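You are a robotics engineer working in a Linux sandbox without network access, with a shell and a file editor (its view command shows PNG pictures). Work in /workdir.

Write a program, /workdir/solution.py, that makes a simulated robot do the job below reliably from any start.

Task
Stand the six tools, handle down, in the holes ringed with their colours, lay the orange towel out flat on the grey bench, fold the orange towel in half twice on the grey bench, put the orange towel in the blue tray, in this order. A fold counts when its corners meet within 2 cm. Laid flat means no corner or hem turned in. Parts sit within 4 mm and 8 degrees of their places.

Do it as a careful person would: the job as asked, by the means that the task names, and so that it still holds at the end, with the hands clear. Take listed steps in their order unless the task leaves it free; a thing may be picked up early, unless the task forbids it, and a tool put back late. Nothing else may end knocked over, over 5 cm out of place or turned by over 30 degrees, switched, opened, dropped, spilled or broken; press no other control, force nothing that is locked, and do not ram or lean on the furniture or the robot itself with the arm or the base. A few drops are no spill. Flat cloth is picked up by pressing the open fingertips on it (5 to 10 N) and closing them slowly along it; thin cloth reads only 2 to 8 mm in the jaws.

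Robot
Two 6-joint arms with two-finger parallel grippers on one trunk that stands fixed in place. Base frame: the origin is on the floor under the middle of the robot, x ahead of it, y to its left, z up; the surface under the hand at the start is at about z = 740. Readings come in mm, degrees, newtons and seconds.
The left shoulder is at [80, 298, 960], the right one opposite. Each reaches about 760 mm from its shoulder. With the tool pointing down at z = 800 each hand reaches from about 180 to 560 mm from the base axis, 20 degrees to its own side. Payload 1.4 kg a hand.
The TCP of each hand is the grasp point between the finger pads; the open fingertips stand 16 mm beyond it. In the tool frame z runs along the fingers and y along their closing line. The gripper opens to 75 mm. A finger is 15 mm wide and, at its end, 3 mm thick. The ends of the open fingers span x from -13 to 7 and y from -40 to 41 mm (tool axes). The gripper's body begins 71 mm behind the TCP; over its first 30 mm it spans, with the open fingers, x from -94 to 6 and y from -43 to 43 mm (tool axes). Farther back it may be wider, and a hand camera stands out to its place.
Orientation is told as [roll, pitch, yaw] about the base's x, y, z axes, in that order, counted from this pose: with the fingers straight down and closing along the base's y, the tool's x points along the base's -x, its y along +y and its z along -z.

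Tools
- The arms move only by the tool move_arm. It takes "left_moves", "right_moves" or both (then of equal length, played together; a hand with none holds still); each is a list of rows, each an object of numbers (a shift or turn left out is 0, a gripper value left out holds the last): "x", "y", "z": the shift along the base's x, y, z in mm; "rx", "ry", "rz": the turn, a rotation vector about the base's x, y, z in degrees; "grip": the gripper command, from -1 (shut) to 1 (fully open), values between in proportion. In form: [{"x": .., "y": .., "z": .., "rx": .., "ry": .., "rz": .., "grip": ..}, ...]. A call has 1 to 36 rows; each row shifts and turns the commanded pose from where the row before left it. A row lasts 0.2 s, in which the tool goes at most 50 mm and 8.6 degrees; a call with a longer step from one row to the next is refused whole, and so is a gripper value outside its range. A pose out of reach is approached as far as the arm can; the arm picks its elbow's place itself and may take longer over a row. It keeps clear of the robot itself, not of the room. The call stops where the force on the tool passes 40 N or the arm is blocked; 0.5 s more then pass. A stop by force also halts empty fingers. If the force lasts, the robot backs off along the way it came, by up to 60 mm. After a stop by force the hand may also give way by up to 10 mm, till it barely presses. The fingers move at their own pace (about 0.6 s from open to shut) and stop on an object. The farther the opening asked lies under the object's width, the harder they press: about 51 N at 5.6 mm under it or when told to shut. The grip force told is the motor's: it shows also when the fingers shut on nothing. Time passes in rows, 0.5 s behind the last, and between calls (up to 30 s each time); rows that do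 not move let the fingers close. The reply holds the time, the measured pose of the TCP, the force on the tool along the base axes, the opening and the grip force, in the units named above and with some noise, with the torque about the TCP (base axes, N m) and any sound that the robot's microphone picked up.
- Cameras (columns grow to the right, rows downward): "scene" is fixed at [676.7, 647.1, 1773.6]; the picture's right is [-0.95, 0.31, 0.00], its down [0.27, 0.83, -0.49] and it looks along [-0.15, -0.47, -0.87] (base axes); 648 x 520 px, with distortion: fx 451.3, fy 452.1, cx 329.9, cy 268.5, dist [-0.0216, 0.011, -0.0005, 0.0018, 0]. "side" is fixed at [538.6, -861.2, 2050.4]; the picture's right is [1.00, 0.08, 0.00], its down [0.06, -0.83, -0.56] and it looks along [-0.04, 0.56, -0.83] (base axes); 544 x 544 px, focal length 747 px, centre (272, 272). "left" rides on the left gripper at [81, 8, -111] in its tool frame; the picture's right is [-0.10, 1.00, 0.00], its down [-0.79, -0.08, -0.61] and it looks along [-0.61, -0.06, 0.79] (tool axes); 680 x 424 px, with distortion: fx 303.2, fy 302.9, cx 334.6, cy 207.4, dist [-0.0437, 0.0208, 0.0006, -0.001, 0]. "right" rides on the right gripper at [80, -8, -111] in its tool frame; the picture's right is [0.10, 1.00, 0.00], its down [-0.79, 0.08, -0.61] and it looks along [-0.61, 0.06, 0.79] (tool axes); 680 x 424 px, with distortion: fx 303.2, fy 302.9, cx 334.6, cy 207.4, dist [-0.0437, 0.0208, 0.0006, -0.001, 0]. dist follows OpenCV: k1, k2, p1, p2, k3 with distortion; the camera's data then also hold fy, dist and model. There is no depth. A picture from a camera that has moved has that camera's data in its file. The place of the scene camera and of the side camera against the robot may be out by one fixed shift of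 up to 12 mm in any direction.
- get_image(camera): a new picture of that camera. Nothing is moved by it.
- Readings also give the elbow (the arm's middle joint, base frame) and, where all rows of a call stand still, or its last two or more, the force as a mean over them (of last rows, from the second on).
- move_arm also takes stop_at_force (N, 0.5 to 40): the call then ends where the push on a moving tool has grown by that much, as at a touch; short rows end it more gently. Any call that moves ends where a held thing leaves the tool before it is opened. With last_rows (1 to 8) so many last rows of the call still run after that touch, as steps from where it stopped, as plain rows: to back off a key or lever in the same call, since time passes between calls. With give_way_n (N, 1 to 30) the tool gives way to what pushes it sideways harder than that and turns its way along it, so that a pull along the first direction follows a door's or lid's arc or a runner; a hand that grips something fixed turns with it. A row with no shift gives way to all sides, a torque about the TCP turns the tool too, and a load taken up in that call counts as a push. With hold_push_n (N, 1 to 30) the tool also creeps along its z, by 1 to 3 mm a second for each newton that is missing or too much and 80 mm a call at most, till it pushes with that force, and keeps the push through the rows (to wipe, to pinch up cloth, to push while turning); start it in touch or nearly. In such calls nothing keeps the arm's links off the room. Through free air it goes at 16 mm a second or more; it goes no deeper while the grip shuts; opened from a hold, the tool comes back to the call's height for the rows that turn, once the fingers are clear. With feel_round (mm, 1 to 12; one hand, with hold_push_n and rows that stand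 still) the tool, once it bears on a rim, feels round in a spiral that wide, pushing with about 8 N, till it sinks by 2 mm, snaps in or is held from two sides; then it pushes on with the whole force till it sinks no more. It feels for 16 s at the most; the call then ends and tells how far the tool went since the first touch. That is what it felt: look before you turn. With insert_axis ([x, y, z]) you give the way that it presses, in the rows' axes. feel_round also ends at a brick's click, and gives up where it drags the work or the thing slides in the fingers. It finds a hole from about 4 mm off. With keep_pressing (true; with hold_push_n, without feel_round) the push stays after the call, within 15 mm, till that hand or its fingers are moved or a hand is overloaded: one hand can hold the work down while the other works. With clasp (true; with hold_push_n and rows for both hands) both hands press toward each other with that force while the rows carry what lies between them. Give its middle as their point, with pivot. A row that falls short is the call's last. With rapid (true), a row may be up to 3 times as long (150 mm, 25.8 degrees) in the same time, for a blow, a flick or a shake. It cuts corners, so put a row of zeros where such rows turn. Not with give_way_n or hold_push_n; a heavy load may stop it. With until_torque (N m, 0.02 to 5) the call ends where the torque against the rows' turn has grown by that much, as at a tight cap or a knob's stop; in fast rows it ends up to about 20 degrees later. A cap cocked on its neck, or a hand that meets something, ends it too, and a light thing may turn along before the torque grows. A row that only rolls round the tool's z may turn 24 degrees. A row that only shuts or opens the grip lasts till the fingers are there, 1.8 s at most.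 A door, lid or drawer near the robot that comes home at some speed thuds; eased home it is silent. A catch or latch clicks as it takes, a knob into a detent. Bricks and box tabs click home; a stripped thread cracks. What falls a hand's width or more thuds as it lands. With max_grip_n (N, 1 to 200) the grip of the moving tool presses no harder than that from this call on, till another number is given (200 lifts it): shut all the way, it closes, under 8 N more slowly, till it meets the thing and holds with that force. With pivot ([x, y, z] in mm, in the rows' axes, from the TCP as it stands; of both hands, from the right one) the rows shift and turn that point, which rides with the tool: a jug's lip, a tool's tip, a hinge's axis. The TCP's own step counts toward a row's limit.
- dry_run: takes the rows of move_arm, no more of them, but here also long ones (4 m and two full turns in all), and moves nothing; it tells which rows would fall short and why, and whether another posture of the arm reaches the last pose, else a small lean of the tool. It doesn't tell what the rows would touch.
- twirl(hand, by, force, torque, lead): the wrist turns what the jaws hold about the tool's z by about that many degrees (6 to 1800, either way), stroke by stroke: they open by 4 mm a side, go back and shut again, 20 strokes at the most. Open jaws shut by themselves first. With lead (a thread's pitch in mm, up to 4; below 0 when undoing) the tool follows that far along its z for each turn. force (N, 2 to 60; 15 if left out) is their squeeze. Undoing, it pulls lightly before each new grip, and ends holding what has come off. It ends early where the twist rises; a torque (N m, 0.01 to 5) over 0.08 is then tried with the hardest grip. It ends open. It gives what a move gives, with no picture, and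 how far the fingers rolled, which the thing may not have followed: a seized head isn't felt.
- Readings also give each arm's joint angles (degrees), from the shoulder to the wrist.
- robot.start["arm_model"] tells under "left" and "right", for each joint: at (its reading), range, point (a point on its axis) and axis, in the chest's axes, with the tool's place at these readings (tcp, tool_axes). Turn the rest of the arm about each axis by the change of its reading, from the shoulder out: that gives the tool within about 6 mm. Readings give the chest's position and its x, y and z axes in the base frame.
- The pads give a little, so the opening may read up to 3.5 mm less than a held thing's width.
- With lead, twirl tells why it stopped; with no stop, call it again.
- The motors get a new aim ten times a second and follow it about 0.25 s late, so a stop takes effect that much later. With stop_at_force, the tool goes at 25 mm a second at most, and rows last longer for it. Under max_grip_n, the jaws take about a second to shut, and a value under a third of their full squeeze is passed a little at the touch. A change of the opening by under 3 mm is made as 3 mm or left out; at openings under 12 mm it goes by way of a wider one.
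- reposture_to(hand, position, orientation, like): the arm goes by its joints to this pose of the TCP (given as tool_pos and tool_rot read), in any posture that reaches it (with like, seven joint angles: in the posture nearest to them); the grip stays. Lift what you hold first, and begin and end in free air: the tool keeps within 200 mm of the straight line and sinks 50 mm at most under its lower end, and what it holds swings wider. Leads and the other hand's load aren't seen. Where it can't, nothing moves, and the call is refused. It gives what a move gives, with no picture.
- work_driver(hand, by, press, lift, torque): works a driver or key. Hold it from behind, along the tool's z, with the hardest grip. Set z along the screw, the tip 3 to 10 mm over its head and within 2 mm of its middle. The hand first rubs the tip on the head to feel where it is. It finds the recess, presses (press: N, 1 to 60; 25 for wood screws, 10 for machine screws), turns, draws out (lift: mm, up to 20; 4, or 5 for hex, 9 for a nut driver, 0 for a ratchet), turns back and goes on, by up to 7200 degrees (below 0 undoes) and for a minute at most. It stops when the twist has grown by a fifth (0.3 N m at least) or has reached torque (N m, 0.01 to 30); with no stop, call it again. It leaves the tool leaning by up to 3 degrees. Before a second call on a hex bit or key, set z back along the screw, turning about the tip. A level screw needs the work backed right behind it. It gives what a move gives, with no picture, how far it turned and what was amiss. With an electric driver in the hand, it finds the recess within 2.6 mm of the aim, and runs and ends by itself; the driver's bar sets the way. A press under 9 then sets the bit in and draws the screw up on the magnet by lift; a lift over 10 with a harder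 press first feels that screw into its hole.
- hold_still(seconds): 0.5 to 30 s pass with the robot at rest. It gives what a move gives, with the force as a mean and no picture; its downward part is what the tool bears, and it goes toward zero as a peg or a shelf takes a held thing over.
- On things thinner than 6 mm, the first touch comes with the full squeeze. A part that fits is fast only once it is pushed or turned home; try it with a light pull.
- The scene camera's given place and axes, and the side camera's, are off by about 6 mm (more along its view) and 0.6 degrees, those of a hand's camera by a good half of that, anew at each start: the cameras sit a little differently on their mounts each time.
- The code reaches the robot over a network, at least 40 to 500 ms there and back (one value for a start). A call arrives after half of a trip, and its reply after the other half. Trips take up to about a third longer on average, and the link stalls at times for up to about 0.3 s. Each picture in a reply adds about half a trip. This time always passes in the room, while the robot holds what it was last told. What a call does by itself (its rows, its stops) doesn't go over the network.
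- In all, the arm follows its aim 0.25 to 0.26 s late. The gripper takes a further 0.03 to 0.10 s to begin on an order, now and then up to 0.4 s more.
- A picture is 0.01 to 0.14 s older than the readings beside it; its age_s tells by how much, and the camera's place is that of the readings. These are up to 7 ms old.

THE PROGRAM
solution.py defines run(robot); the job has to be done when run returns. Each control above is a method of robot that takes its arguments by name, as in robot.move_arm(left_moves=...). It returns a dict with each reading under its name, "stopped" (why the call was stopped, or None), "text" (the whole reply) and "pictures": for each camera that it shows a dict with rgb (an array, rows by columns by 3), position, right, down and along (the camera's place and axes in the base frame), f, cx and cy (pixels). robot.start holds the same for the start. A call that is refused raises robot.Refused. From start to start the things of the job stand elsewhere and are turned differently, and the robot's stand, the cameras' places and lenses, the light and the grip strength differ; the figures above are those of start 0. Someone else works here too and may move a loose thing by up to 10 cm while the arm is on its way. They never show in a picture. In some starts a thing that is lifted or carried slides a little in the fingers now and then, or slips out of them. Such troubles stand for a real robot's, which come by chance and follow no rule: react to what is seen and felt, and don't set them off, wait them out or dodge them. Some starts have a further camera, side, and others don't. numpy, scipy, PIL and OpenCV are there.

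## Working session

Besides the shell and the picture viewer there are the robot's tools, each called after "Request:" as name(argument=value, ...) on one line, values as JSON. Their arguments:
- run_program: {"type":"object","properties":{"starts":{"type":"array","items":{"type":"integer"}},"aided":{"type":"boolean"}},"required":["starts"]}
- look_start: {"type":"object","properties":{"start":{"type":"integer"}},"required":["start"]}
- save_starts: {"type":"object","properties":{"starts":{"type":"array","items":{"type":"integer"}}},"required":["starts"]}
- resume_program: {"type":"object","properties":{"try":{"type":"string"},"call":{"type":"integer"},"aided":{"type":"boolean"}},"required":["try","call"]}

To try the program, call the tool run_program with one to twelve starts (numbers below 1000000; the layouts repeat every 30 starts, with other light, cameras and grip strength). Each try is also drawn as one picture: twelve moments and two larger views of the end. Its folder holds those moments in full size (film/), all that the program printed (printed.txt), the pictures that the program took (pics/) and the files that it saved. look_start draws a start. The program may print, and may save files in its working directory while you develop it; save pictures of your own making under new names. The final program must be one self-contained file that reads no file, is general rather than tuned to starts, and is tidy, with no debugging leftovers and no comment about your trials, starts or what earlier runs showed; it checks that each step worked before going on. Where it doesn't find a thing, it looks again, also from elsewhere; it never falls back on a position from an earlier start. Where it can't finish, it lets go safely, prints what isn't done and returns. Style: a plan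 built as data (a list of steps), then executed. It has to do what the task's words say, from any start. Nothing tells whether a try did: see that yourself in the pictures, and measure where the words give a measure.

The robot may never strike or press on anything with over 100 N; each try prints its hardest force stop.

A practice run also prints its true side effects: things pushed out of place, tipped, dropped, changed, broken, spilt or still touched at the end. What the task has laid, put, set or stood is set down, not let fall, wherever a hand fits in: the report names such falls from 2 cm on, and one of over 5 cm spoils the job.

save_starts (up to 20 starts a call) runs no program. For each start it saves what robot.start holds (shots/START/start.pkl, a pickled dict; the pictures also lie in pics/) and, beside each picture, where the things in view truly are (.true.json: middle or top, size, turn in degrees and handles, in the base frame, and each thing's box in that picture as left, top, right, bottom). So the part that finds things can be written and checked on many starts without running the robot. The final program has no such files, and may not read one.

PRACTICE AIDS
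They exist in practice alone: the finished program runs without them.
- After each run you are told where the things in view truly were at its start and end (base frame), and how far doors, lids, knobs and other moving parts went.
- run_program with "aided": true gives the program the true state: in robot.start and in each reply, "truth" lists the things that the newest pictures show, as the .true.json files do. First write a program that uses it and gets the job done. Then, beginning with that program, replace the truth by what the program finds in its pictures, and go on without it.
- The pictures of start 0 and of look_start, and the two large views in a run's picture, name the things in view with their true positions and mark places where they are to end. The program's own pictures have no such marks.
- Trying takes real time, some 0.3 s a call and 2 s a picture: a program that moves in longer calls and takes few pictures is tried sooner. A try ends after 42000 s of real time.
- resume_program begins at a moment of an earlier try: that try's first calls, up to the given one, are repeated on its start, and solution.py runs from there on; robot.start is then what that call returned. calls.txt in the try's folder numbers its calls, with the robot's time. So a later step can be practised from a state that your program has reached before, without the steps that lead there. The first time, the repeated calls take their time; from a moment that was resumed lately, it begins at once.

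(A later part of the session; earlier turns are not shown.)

```bash
cd /workdir/dev; ls; wc -l src/*.py; cat t6.py; cat devlib.py; cat build.sh
```

```text
G.pkl
a1.py
a2.py
a3.py
a4.py
a5.py
a6.py
a7.py
a8.py
a9.py
b1.py
b2.py
b3.py
b4.py
b5.py
b6.py
b7.py
b8.py
build.sh
c1.py
c2.py
c3.py
c4.py
c5.py
crop.py
d1.py
d2.py
devlib.py
e1.py
ed.py
env.py
f1.py
f2.py
fits.pkl
g1.py
h.py
k1.py
k2.py
kin0.py
last.sh
lay.py
layouts.py
m.png
m1.png
m2.png
mont.py
p1.py
pick.py
r1.py
r2.py
show.py
src
src_048
t1.py
t2.py
t3.py
t4.py
t5.py
t6.py
vis0.py
z.py
   149 src/10_geometry.py
   112 src/20_views.py
   206 src/30_board.py
   248 src/40_arms.py
   285 src/50_survey.py
   361 src/60_tools.py
    94 src/65_reach.py
   241 src/68_finding.py
   117 src/70_cloth.py
    99 src/72_tray.py
   123 src/74_flatten.py
   173 src/76_fold.py
    49 src/90_plan.py
  2257 total
def run(robot):
    robot = Spy(robot)
    scene = Scene(robot); rig = scene.rig
    survey(scene)
    scene.stand.filled = set(COLOURS); scene.board.lying = {}
    withdraw(rig)
    CHECKPOINT('surveyed', scene)
    VAR.update(stop=1, high=(105, 195)[int(robot.start['left_tool_pos'][0] * 10) % 2])
    LOG(VAR)
    left = execute(scene, [Step('', lambda s: 0, None, 1)] + build_plan(scene)[6:])
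    LOG('LEFT', [s.name for s in left])


# ======== development helpers (not part of the final program)
import copy, os, pickle, time, traceback
np.set_printoptions(precision=1, suppress=True, linewidth=220)
_STATE = dict(t=0.0, calls=0, truth={}, n=0)
def LOG(*a):
    with open('log.txt', 'a') as f:
        print('%6.1f #%d' % (_STATE['t'], _STATE['calls']), *[round(float(x), 2) if isinstance(x, (float, np.floating)) else x for x in a], file=f)
def SAVE(name, image):
    _STATE['n'] += 1
    cv2.imwrite('d%03d_%s.png' % (_STATE['n'], name), np.ascontiguousarray(image[..., ::-1]) if image.ndim == 3 else image)
def DUMP(name, thing):
    _STATE['n'] += 1
    pickle.dump(thing, open('d%03d_%s.pkl' % (_STATE['n'], name), 'wb'))
def TRUTH(name):
    return _STATE['truth'].get(name)
def ALIAS():
    import sys, types
    m = types.ModuleType('<run_path>'); m.__dict__.update(globals()); sys.modules['<run_path>'] = m
def _slim(self):
    d = dict(self.__dict__); d.pop('lab', None); d['free'] = d['free'].astype(np.uint8); return d
def _fat(self, d):
    self.__dict__.update(d); self.free = self.free.astype(np.float32); self.lab = cv2.cvtColor(self.rgb.astype(np.float32) / 255, cv2.COLOR_RGB2Lab)
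View.__getstate__, View.__setstate__ = _slim, _fat
class Spy:
    def __init__(self, robot):
        ALIAS()
        self._r = robot; self.start = robot.start; self.Refused = robot.Refused
        self._see(robot.start)
    def _see(self, r):
        _STATE['t'] = r.get('t', _STATE['t'])
        for o in r.get('truth', []):
            if 'top' in o: _STATE.setdefault('places', {})[o['name']] = o
            if 'centre' in o: _STATE['truth'][o['name']] = o
        odd = {k: v for k, v in r.items() if not any(s in k for s in ('tool_', 'ft_force', 'torque', 'gripper_', 'joint angles', 'elbow', 'chest', 'truth', 'pictures', 'text', 'arm_model', 'joints allow', 'mean force', 'taken', 'stops so far', 'stopped in')) and k != 't' and v}
        if odd: LOG('  REPLY', odd)
    def __getattr__(self, name):
        def call(**k):
            r = getattr(self._r, name)(**k)
            _STATE['calls'] += 1
            self._see(r)
            return r
        return call
def CHECKPOINT(tag, scene, *things):
    robot, scene.rig.robot = scene.rig.robot, None
    pickle.dump((scene, things), open('cp_%d.pkl' % _STATE['calls'], 'wb'))
    scene.rig.robot = robot
    LOG('checkpoint', tag)
def RESTORE(robot, path):
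    scene, things = pickle.load(open(path, 'rb'))
    scene.rig.robot = robot
    if getattr(scene, 'tray', None) is None:
        scene.tray = None
    _STATE['calls'] = int(path.split('_')[-1][:-4])
    return (scene, *things)
def TOWEL():
    o = TRUTH('orange towel')
    return np.array(o['own_corners'])
def SNAP(rig, tag, names=None):
    views = [rig.look(n) for n in (names or rig.fixed)]
    DUMP(tag, views)
    o = TRUTH('orange towel') or {}
    LOG('SNAP', _STATE['n'], tag, np.array(o.get('own_corners', [])).astype(int).tolist(), o.get('lies_open'), o.get('top_z'), {k: v for k, v in o.items() if k not in ('name', 'centre', 'corners', 'own_corners', 'lies_open', 'top_z', 'box')})
    return views
def TRUE_TRAY(scene):
    o = TRUTH('blue tray') or _STATE['places']['blue tray']
    scene.tray = Tray(level_pose(o.get('centre', o.get('top')), wrap(o['yaw'] + 90, 180)))
def P(*a): return np.array(a, float)
def two(rig, a, b, Ra, Rb):
    return {rig.left: (np.array(a, float), Ra), rig.right: (np.array(b, float), Rb)}
def go(rig, *steps, **k):
    LOG('   slack', [[round(a.slack(p)) for a, p in poses.items()] for poses in steps])
    rig.move({a: [poses[a] for poses in steps] for a in steps[0]}, **k)
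def VARIANT(base, variants):
    "the variant for this try, by the number of its folder"
    import glob
    n = max(int(os.path.basename(d)[:3]) for d in glob.glob('/workdir/runs/[0-9]*'))
    LOG('VARIANT', n, os.getcwd(), variants[(n - base) % len(variants)])
    return variants[(n - base) % len(variants)]
def CORNERS():
    o = TRUTH('orange towel') or {}
    return '| %s %s' % (str(np.array(o.get('own_corners', [])).astype(int).tolist()).replace(' ', ''), o.get('lies_open'))
VAR = {}
def REPORT():
    o = TRUTH('orange towel'); t = TRUTH('blue tray')
    if not o: return ''
    c = np.array(o['own_corners']); d = cdist(c[:, :2], c[:, :2]); order = c[:, 2].argsort()
    return 'open %s top %s pairs %s by height %s tray %s' % (o.get('lies_open'), o.get('top_z'), d[np.triu_indices(4, 1)].round(), (c[order] - c[order[0]] * [1, 1, 0]).astype(int).tolist(), t and (t['centre'], t['yaw']))
#!/bin/bash
# usage: build.sh main.py
cd /workdir; cat dev/src/[0-9]*.py dev/devlib.py "$1" > solution.py && python3 -c "
import ast;ast.parse(open('/workdir/solution.py').read())" && date
```

```bash
cd /workdir/dev; cat src/70_cloth.py src/74_flatten.py
```

```text
# ---------------------------------------------------------------- handling cloth

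TOWEL_LENGTH, TOWEL_WIDTH, LAYER = 400.0, 300.0, 6.0
# A tip is pinched along its middle line, with the outer finger on the bench beside it.
TIP_OPENING, TIP_DEPTH = 60.0, 47.0


def pinch(rig, grips, opening, force=4.0):
    """Presses the open fingertips on the cloth, closes them slowly along it, and checks that they hold some.

    grips gives each arm's pose in touch with the bench, and how far the hand is to shift while it closes."""
    poses = {arm: pose for arm, (pose, _) in grips.items()}
    rig.move({arm: [raised(pose, 24)] for arm, pose in poses.items()}, speed=110, openings=dict.fromkeys(grips, opening), rest=2)
    rig.settle({arm: raised(pose, 24) for arm, pose in poses.items()}, 1.6, 16 * UP, (1, 1, 0.3), tries=3)
    rig.move({arm: [raised(pose, 3)] for arm, pose in poses.items()}, speed=45, rest=1)
    LOG('  low', *[x for arm, pose in poses.items() for x in (tips_of(arm.pose) - tips_of(pose), arm.force)])
    for _ in range(3):
        widths = np.append(np.linspace(min(max(arm.width for arm in grips), opening), 13, 9), 0)
        aims = {}
        for arm, ((p, R), shift) in grips.items():
            track = [arm.joints_for((p + UP + shift * (1 - w / opening), R)) for w in np.append(widths[0], widths)]
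            aims[arm] = [a + arm.lean_for(q, -(force + 0.3 * (k % 2)) * UP) for k, (a, q) in enumerate(zip(arm.aims(track), track))]
        if rig.play(aims, dict.fromkeys(grips, [None, None, *widths[1:]]), rest=3):
            break
    LOG('  shut', *[x for arm, (pose, shift) in grips.items() for x in (tips_of(arm.pose) - tips_of(pose) - shift, arm.force, arm.width)], CORNERS())
    check_holding(grips)


def holds_cloth(arm):
    return 1.0 < arm.width < 25


def check_holding(arms):
    for arm in arms:
        if not holds_cloth(arm):
            raise Failure('the towel is not in the %s hand' % arm.name)


def carry_cloth(scene, ways, speed=130.0, rest=1):
    done = carry(scene, ways, speed, rest)
    check_holding(ways)
    if not done:
        raise Failure('the arms were stopped: %s' % scene.rig.stopped)


def draw(scene, ways, speed=130.0, rest=1):
    """Takes held tips through points, each given against the workplace with the heading in which the cloth runs from the hand."""
    origin = at_height(scene.workplace, BENCH)
    carry_cloth(scene, {arm: [(origin + point, rz(inward) @ scene.holds[arm]) for point, inward in way] for arm, way in ways.items()}, speed, rest)


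def let_go(scene, ways, opening):
    """Opens the hands while they take their first step, and moves them on; ways lists each hand's shifts from where it is."""
    rig = scene.rig
    poses = {arm: arm.pose for arm in ways}
    rig.move({arm: [(poses[arm][0] + way[0], poses[arm][1])] for arm, way in ways.items()}, speed=60, openings=dict.fromkeys(ways, opening), rest=3)
    carry(scene, {arm: [(tips_of(poses[arm]) + shift, poses[arm][1]) for shift in way[1:]] for arm, way in ways.items()}, speed=90, rest=0)


def tip_pose(scene, arm, tip, later):
    """The cost and pose for pinching a tip; later lists places and headings of the cloth that the wrist has to follow."""
    point = tip.point + (TIP_DEPTH - TIP_OPENING / 2) * along(tip.inward) + floor_under(scene, tip.point) * UP
    swing, options = heading(point - arm_base(arm.side)), []
    for yaw in tip.inward + np.arange(-180, 180, 10):
        rolls = [swing + wrap(yaw - swing) + wrap(inward - tip.inward) - heading(place - arm_base(arm.side)) for place, inward in later]
        cost = abs(wrap(yaw + 90 - tip.inward, 180)) + sum(0.7 * max(abs(roll) - 95, 0) for roll in rolls)
        options += [(cost + 0.4 * abs(lean), tips_at(point, hand_axes(yaw, lean))) for lean in (0, 8, 16, 22, 28, 33, 38, 43, -8, -16) if cost < 60]
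    return cheapest(scene, arm, options, TIP_OPENING, scene.rig.other(arm).pose, (0, 70))


def floor_under(scene, point):
    """The height above the bench of what lies under a point."""
    on_board = (abs(scene.board.to_local(point)[:2]) < BOARD_HALF).all()
    return BOARD_TOP if on_board else TRAY_FLOOR * (abs(scene.tray.to_local(point)[:2]) < TRAY_HALF).all()


def take_tip(scene, arm, tip, later=()):
    """Looks at a tip from close by, pinches it and lifts it a little."""
    rig = scene.rig
    cost, pose = tip_pose(scene, arm, tip, later)
    if cost > 150:
        raise Failure('the %s hand cannot get at the towel' % arm.name)
    travel(scene, {arm: raised(pose, 70)}, {arm: TIP_OPENING}, rest=4)
    view = look(scene, arm.name)
    DUMP('tip', [view])
    seen = min(towel_footprint([view]).tips(), key=lambda t: length(t.point - tip.point), default=None)
    LOG('  tip', arm.name, tip.point, tip.inward, cost, yaw_of(pose[1]), 'seen', *(seen or ()), CORNERS())
    if seen and length(seen.point - tip.point) < 35:
        tip = seen
        cost, pose = tip_pose(scene, arm, tip, later)
    elif not sample(view.towel.astype(np.float32), view.project([[tip.point + 30 * along(tip.inward)]])).all():
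        raise Failure('the towel has moved')
    if cost > 150:
        raise Failure('the %s hand cannot get at the towel' % arm.name)
    if length(turn_of(pose[1] @ arm.pose[1].T)) > 25:
        travel(scene, {arm: raised(pose, 70)}, rest=0)
    pinch(rig, {arm: (pose, 8 * along(tip.inward))}, TIP_OPENING)
    scene.holds[arm] = hand_axes(yaw_of(pose[1]) - tip.inward)
    carry_cloth(scene, {arm: [(tips_of(pose) + 45 * UP + 20 * along(tip.inward), pose[1])]}, rest=0)


def put_down(scene):
    """Lowers what the hands hold onto the free bench, and lets go."""
    arms = [arm for arm in scene.rig.arms.values() if holds_cloth(arm)]
    ways = {}
    for arm in arms:
        tips = tips_of(arm.pose)
        place = np.clip(tips[:2] - scene.workplace, (60, -100), (260, 100))
        if len(arms) > 1:
            place[1] = 100 * arm.side
        place = at_height(scene.workplace + place, BENCH + 30)
        ways[arm] = [(at_height(place, max(tips[2], BENCH + 90)), arm.pose[1]), (place, hand_axes(yaw_of(arm.pose[1])))]
    if arms:
        carry(scene, ways, speed=110)
        let_go(scene, dict.fromkeys(arms, [8 * UP, 110 * UP]), 45)


# ---------------------------------------------------------------- laying the towel flat
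# Hung by one corner, the towel shows the opposite one; held by both and trailed, it shows the other two.

DIAGONAL_HEADING, DIAGONAL_SPAN = 120.0, 400.0
EDGE_INSET = TIP_DEPTH / np.sqrt(2)


def first_tip(scene, footprint):
    """The hand and the tip with which to pick the towel up."""
    rig = scene.rig
    tips = [footprint.end_toward(a) for a in range(0, 360, 45)] + footprint.tips()
    middle = at_height(footprint.cells.mean(0), BENCH)
    options = [(tip_pose(scene, arm, tip, ())[0] + 400 * tip.flaw - 0.6 * length(tip.point - middle) + 90 * (arm is rig.left), arm, tip)
               for tip in tips for arm in (rig.right, rig.left)]
    LOG('  tips', [(int(c), a.name[0], t.point[:2].astype(int).tolist(), round(float(t.flaw), 2)) for c, a, t in sorted(options, key=lambda o: o[0])[:4] if c < 1e4])
    return min(options, key=lambda option: option[0])[1:]


def trail(scene, arm):
    """Lets the towel hang from one hand and trails it on the bench; returns its end, and how far that is from the hand."""
    side, inward = arm.side, -35 * arm.side
    draw(scene, {arm: [((220, 0, 280), inward), ((300, -50 * side, 495), inward)]}, speed=170, rest=6)
    draw(scene, {arm: [((200, 20 * side, 370), inward), ((30, 140 * side, 220), inward)]}, rest=0)
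    views = overview(scene, [scene.rig.other(arm)])
    DUMP('trail', views)
    hand, footprint = tips_of(arm.pose), towel_footprint(views)
    ahead = lambda tip: (tip.point - hand) @ along(inward)
    end = max(footprint.tips(), key=ahead, default=None)
    LOG('  trail', hand, *(end or ()), end and ahead(end), CORNERS())
    return end, length((end.point - hand)[:2]) if end and ahead(end) > 0 else 0


def take_diagonal(scene, views):
    """Ends with opposite corners in the two hands."""
    rig = scene.rig
    for _ in range(4):
        arm, tip = first_tip(scene, towel_footprint(views))
        take_tip(scene, arm, tip)
        end, distance = trail(scene, arm)
        if arm is rig.right and distance > 295:
            origin = at_height(scene.workplace, BENCH)
            take_tip(scene, rig.left, end, [(origin + [0, 130, 0], DIAGONAL_HEADING - 180), (origin + [35, 115, 0], -45)])
            return
        put_down(scene)
        views = overview(scene, [rig.left, rig.right])
    raise Failure('the towel does not hang out')


def take_edge(scene):
    """From the hold by opposite corners, takes the right hand to the corner that shares a short hem with the left one."""
    rig, origin = scene.rig, at_height(scene.workplace, BENCH)
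    across, ahead = along(DIAGONAL_HEADING), along(DIAGONAL_HEADING - 90)

    def both(*way):
        return {arm: [(np.array([90, -40, height]) + s * ahead + arm.side * (DIAGONAL_SPAN - slack) / 2 * across, DIAGONAL_HEADING - 90 - 90 * arm.side)
                      for s, height, slack in way] for arm in rig.arms.values()}

    draw(scene, both((60, 320, 25), (-15, 290, 0)), rest=4)
    LOG('  diagonal', rig.left.width, rig.right.width, CORNERS())
    draw(scene, both(*VAR.get('ramp', ((20, 230, 5), (165, 120, 60)))), speed=90)
    draw(scene, {rig.right: [((300, -80, 22), DIAGONAL_HEADING)]}, speed=90)
    let_go(scene, {rig.right: [8 * UP, 100 * UP - 30 * across]}, 40)
    expected = origin + [55, 50, 0]
    travel(scene, {rig.right: free_pose(scene, rig.right, expected + [30, -70, 130], hand_axes(75), TIP_OPENING, rig.left.pose)}, {rig.right: TIP_OPENING}, rest=4)
    views = [look(scene, name) for name in ['right', *rig.fixed]]
    DUMP('tips', views)
    footprint = towel_footprint(views)
    tip = footprint.end_toward(DIAGONAL_HEADING + 85, expected)
    LOG('  end', *tip, CORNERS())
    take_tip(scene, rig.right, tip, [(origin + [450, -115, 0], 10), (origin + [35, -115, 0], 45)])


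def clean_hem(scene, footprint):
    """The left and the right tip of a short hem that lies free and in reach, the farther one if there are two; or None."""
    rig, found = scene.rig, []
    tips = [tip for tip in footprint.tips() if tip.flaw < 0.2]
    for left in tips:
        for right in tips:
            span, run = length(left.point - right.point), heading(right.point - left.point)
            angles = wrap(np.array([left.inward - run, run + 180 - right.inward]))
            if 262 < span < 315 and abs(wrap(run + 90)) < 50 and abs(angles - 45 * np.sign(angles[0])).max() < 25:
                cost = max(tip_pose(scene, rig.left, left, ())[0], tip_pose(scene, rig.right, right, ())[0])
                LOG('  hem', left.point, right.point, span, angles, left.flaw, right.flaw, cost)
                found += [(left.flaw + right.flaw + 0.1 * np.sign(angles[0]), left, right)] * bool(cost < 150)
    return min(found, key=lambda hem: hem[0])[1:] if found and footprint.area > 0.55 * TOWEL_LENGTH * TOWEL_WIDTH else None


def take_corners(scene, tips):
    """Takes both corners of a hem. If it is the far one, the towel will be laid down on its other face."""
    origin = at_height(scene.workplace, BENCH)
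    for arm, tip in zip(scene.rig.arms.values(), tips):
        over = 180 * (abs(tip.inward) > 90)
        take_tip(scene, arm, tip, [(origin + [x, 115 * arm.side, 0], over - inward * arm.side) for x, inward in ((450, 20), (35, 45))])
        scene.holds[arm] = rz(over) @ scene.holds[arm]


def lay_by_edge(scene):
    """Lets the towel hang by the short hem and draws it down toward the robot, so that it lies flat."""
    arms, half = scene.rig.arms.values(), TOWEL_WIDTH / 2 - EDGE_INSET + 3

    def both(*way):
        return {arm: [((EDGE_INSET + x, arm.side * (half - slack), height), -inward * arm.side) for x, height, slack, inward in way] for arm in arms}

    behind = 417 + EDGE_INSET + scene.workplace[0] - np.mean([tips_of(arm.pose)[0] for arm in arms])
    draw(scene, both((400 - 0.7 * behind, 200, 8, 25), (410 - 0.4 * behind, 380, 3, 20), (417, 415, 0, 20)), rest=6)
    LOG('  edge', *[arm.width for arm in arms], CORNERS())
    draw(scene, both((420, 392, 0, 20), (345, 353, 0, 20), (32, 35, 0, 40), (0, 10, 0, 45)), speed=110, rest=2)
    LOG('  down', *[arm.width for arm in arms], CORNERS())
    let_go(scene, {arm: [np.array([-3, 3 * arm.side, 6]), np.array([-12, 12 * arm.side, 70])] for arm in arms}, 40)


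def lay_flat(scene):
    """Spreads the towel out on the workplace, whatever state it is in."""
    views = make_room(scene)
    hem = clean_hem(scene, towel_footprint(views))
    if hem:
        take_corners(scene, hem)
    else:
        take_diagonal(scene, views)
        take_edge(scene)
    lay_by_edge(scene)
```

```bash
cd /workdir/dev; cat src/76_fold.py src/90_plan.py
```

```text
# ---------------------------------------------------------------- folding the towel
# A state of the towel: its height at the near, right, far and left side, and the bounds of its length (along x) and width.

State = namedtuple('State', 'heights least most margin')
FLAT = State((LAYER,) * 4, (398, 285), (430, 312), 0)
HALVED = State((12, 16, 12, 12), (285, 190), (325, 218), 24)
QUARTERED = State((22, 26, 22, 22), (132, 185), (168, 222), 32)

HEM_OPENING, HEM_DEPTH = 54.0, 42.0
# A fold: the state before it, how far apart the hands take the hem and how hard they press, the length that is laid over,
# how far before the other hem the fingers stop, and by how much the upper layer is shifted toward the right hand.
Fold = namedtuple('Fold', 'state gap force radius short shift')
FIRST_FOLD = Fold(FLAT, 256.0, 4.0, 168.0, 38.0, 8.0)  # the second fold's thickness uses the shift up
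SECOND_FOLD = Fold(HALVED, 162.0, 8.0, 117.0, 33.0, 0.0)


def lies_as(state, scene, views):
    """Whether the towel lies as a full, smooth rectangle of this state's size; notes its corners."""
    footprint = towel_footprint(views, BENCH + np.mean(state.heights) / 2)
    box = footprint.box()
    if box is None:
        return False
    scene.towel, seen, share = fit_towel(views, box, state.heights, 0.08)
    sizes = sizes_of(scene.towel).reshape(2, 2)[:, ::-1]
    lack, creased = footprint.lack_at(scene.towel), footprint.creased_within(scene.towel, state.margin)
    LOG('  slab', scene.towel.astype(int).tolist(), sizes.ravel().round(), share, 'lack', lack, 'creased', creased, CORNERS())
    return (sizes > state.least).all() and (sizes < state.most).all() and share > 0.75 and lack.max() < 8 + max(state.heights) and creased < 400


def point_on(corners, side, share):
    """The point on the bench that lies this share along a side."""
    return at_height(corners[side] + share * (corners[(side + 1) % 4] - corners[side]), BENCH)


def grips_by_sight(scene, arms, state, grip_for, opening):
    """Takes hands over their grips on the towel; returns the grips as each hand's own picture places them."""
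    travel(scene, {arm: raised(grip_for(arm, scene.towel), 85) for arm in arms}, dict.fromkeys(arms, opening), rest=4)
    grips = {}
    for arm in arms:
        view = look(scene, arm.name)
        DUMP('hover', [view])
        corners, seen, share = fit_towel([view], scene.towel, state.heights, 0.15)
        grips[arm] = grip_for(arm, corners)
        LOG('  sight', arm.name, (corners - scene.towel).round().tolist(), seen, share, arm.slack(grips[arm]), scene.room(arm, grips[arm], opening))
        if share < 0.55 or seen.sum() < 150 or length(corners - scene.towel).max() > 28:
            raise Failure('the towel has moved')
        if arm.slack(grips[arm]) < 0 or scene.room(arm, grips[arm], opening) < 3:
            raise Failure('the %s hand cannot get at the towel' % arm.name)
    return {arm: (pose, np.zeros(3)) for arm, pose in grips.items()}


def beside_middle(corners, side, offset):
    """The point on a side that lies this far from its middle, counter-clockwise."""
    return point_on(corners, side, 0.5 + offset / sizes_of(corners)[side])


def take_hem(scene, fold, axes):
    """Pinches the towel's near hem with both hands; returns the middle between them and the heading across the hem."""
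    def grip_for(arm, corners):
        ahead = heading(corners[1] - corners[0]) + 90
        return tips_at(beside_middle(corners, 0, -arm.side * fold.gap / 2) + (HEM_DEPTH - HEM_OPENING / 2) * along(ahead), axes(arm, ahead, -3))

    grips = grips_by_sight(scene, scene.rig.arms.values(), fold.state, grip_for, HEM_OPENING)
    pinch(scene.rig, grips, HEM_OPENING, fold.force)
    return np.mean([tips_of(pose) for pose, _ in grips.values()], 0), heading(scene.towel[1] - scene.towel[0]) + 90


def carry_hem(scene, fold, axes, way, speed=120.0, rest=4):
    """Takes the middle of the held hem through points, each with the heading across the hem."""
    carry_cloth(scene, {arm: [(middle + arm.side * (fold.gap / 2 - 1) * along(ahead + 90), axes(arm, ahead)) for middle, ahead in way]
                        for arm in scene.rig.arms.values()}, speed, rest)


def sight_hem(scene, fold, arm, middle, ahead):
    """The last strip of what lies on the bench ahead of the hands, as this hand sees it; None if its hem does not lie clean."""
    view = look(scene, arm.name)
    DUMP('apex', [view])
    footprint, width = towel_footprint([view]), sizes_of(scene.towel)[2]
    forth, across = ((footprint.cells - middle[:2]) @ rz(ahead)[:2, :2]).T
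    if (abs(across) < width / 2).sum() < 500:
        return None
    strip = rectangle(middle + (np.percentile(forth[abs(across) < width / 2], 99) - 30) * along(ahead), ahead, (30, width / 2))
    corners, seen, share = fit_towel([view], strip, fold.state.heights, 0.12)
    lack, creased = footprint.lack_at(corners[2:]), footprint.creased_within(corners, 0.5 * fold.state.margin)
    LOG('  apex', arm.name, arm.width, corners[2:].round().tolist(), (corners - strip)[2:].round().tolist(), seen, share, 'lack', lack, 'creased', creased, CORNERS())
    return corners if seen[2] > 60 and lack.max() < 14 + max(fold.state.heights) else None


def lay_over(scene, fold, axes, middle, ahead, roll):
    """With half of the towel hanging from the hands, lays the held hem onto the other one; tells whether that one lay clean."""
    strips = {arm: sight_hem(scene, fold, arm, middle, ahead) for arm in scene.rig.arms.values()}
    if any(strip is None for strip in strips.values()):
        return False
    ahead = np.mean([ahead + wrap(heading(strip[3] - strip[2]) - 90 - ahead) for strip in strips.values()])
    forth, r = along(ahead), fold.radius
    ends = {arm: beside_middle(strip, 2, arm.side * fold.gap / 2 - fold.shift) - (fold.short - 0.6 * arm.side * fold.shift) * forth for arm, strip in strips.items()}
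    way = (0.84 * r, 1.02 * r, 0), (0.4 * r, 0.55 * r, roll), (0, 10 + fold.state.heights[0], roll)
    carry_cloth(scene, {arm: [(end - s * forth + z * UP, axes(arm, ahead, tilt)) for s, z, tilt in way] for arm, end in ends.items()}, speed=90, rest=3)
    LOG('  down', *[x for arm in ends for x in (tips_of(arm.pose) - ends[arm], arm.width)], CORNERS())
    let_go(scene, dict.fromkeys(ends, [12 * forth + 10 * UP, 35 * forth + 18 * UP, 45 * forth + 80 * UP]), 50)
    return True


def fold_once(scene):
    """Lifts the towel by its near hem, turns it a quarter, lays half of it down from left to right and the rest over that."""
    def axes(arm, ahead, roll=0.0):
        return turn(roll * along(ahead + 90)) @ hand_axes(ahead - 90, 5 * arm.side * (1 - ahead / 45))

    fold, (x, y) = FIRST_FOLD, scene.workplace
    start, ahead = take_hem(scene, fold, axes)
    over, hem = np.array([x + 160, y, BENCH]), np.array([x + 160, np.clip(10, y + 62, y + 100), BENCH])
    carry_hem(scene, fold, axes, [(start + [10, 0, 70], ahead), (over + [-30, 0, 300], 0), (over + 405 * UP, 0), (over + 405 * UP, 90)], speed=140, rest=0)
    for _ in range(3):
        carry_hem(scene, fold, axes, [(hem + [0, 0, 405], 90), (hem + [0, 40, 392], 90)], rest=6)
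        LOG('  hang', CORNERS())
        apex = hem + [0, -198, fold.radius]
        carry_hem(scene, fold, axes, [(hem + [0, -45, 350], 90), (apex, 90)], speed=110)
        if lay_over(scene, fold, axes, apex, 90, 0):
            return
    raise Failure('the far hem does not lie clean')


def fold_again(scene):
    """Takes the near end of the halved towel and lays it over onto the far one."""
    def axes(arm, ahead, roll=0.0):
        return turn(roll * along(ahead + 90)) @ hand_axes(ahead - 90 * arm.side, 21)

    fold = SECOND_FOLD
    start, ahead = take_hem(scene, fold, axes)
    apex = start + np.clip(scene.workplace[0] + 10 - start[0], -70, 10) * along(ahead) + 122 * UP
    carry_hem(scene, fold, axes, [(start + 60 * UP, ahead), (apex, ahead)], speed=110)
    if not lay_over(scene, fold, axes, apex, ahead, 15):
        raise Failure('the far hem does not lie clean')


# ---------------------------------------------------------------- putting the towel in the tray

PACKET_OPENING, PACKET_DEPTH = 60.0, 45.0


def put_in_tray(scene):
    """Takes the folded towel by its closed right side and lays it into the tray from the left."""
    rig, arm = scene.rig, scene.rig.right

    def grip_for(arm, corners):
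        ahead = heading(corners[2] - corners[1])
        return tips_at(point_on(corners, 1, 0.5) + (PACKET_DEPTH - PACKET_OPENING / 2) * along(ahead + 90) + 2 * UP, hand_axes(ahead, 10, 6))

    find_tray(scene, [look(scene, name) for name in ['right', *rig.fixed]])
    grips = grips_by_sight(scene, [arm], QUARTERED, grip_for, PACKET_OPENING)
    pinch(rig, grips, PACKET_OPENING, 8.0)
    tips, R = tips_of(arm.pose), hand_axes(yaw_of(arm.pose[1]), 10)
    high = VAR.get('high', 105)
    carry_cloth(scene, {arm: [(tips + [0, 20, 60], R), (tips + [0, 35 + (high - 105) * 0.5, high], R)]}, speed=100, rest=3)
    views = [look(scene, name) for name in ['right', *rig.fixed]]
    DUMP('lifted', views)
    fit_tray(scene, views)
    LOG('  lifted', arm.width, CORNERS())
    x = np.clip(scene.tray.to_local(tips)[0], -40, 40)
    way = ((190, 105), (50, 105), (5, 90), (-58, 42), (-78, 16)) if high < 150 else ((190, high), (125, high), (85, 150), (-40, 40), (-66, 16))
    carry_cloth(scene, {arm: [(scene.tray.to_base([x, y, z]), hand_axes(scene.tray.yaw, 10)) for y, z in way]}, speed=100, rest=2)
    LOG('  in', arm.width, scene.tray.to_local(tips_of(arm.pose)), CORNERS())
    let_go(scene, {arm: [10 * UP, 100 * UP]}, 50)


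def lies_in_tray(scene, views):
    find_tray(scene, views[1:3])
    cells = towel_footprint(views, BENCH + 18).cells
    beyond = outside_sides(scene.tray.corners, cells).max(1)
    LOG('  in tray', len(cells) * 4, len(cells) and np.percentile(beyond, 99.5), scene.tray.pose[0], scene.tray.yaw, CORNERS())
    return 22000 < len(cells) * 4 < 42000 and np.percentile(beyond, 99.5) < 8


# ---------------------------------------------------------------- the plan
# A step's check, if it has one, tells from fresh views of the bench whether its result holds.

Step = namedtuple('Step', 'name action check tries')


def build_plan(scene):
    """The tools from the middle of the board outward, then the towel."""
    colours = sorted(COLOURS, key=lambda colour: abs(NOTCH_X[scene.board.notches[colour]] + 12))
    return [Step('stand the %s tool in its hole' % colour, partial(stand_tool, colour=colour), None, 1) for colour in colours] + [
        Step('lay the towel flat', lay_flat, partial(lies_as, FLAT), 9),
        Step('fold the towel in half', fold_once, partial(lies_as, HALVED), 6),
        Step('fold the towel in half again', fold_again, partial(lies_as, QUARTERED), 5),
        Step('put the towel in the tray', put_in_tray, lies_in_tray, 4),
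        Step('put the tray back', return_tray, None, 1)]


def execute(scene, plan):
    """Works through the plan, going back as far as a failed step has undone earlier ones; returns the steps left undone."""
    arms, used, k = list(scene.rig.arms.values()), dict.fromkeys(plan, 0), 0
    while k < len(plan) and used[plan[k]] < plan[k].tries:
        step = plan[k]
        used[step] += 1
        LOG('STEP', step.name)
        try:
            step.action(scene)
            worked = True
        except Failure as failure:
            print('Could not %s: %s.' % (step.name, failure))
            LOG('TROUBLE', failure, CORNERS())
            worked = False
        if not step.check:
            k += worked
            continue
        put_down(scene)
        views = overview(scene, arms)
        DUMP('after', views)
        if worked and step.check(scene, views):
            LOG('DONE', step.name, REPORT())
            CHECKPOINT(step.name, scene)
            k += 1
        else:
            LOG('NOT DONE', step.name, REPORT())
            if _STATE['t'] > VAR.get('until', 1e9): return plan[k:]
            while plan[k - 1].check and not plan[k - 1].check(scene, views):
                k -= 1
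    return plan[k:]
```

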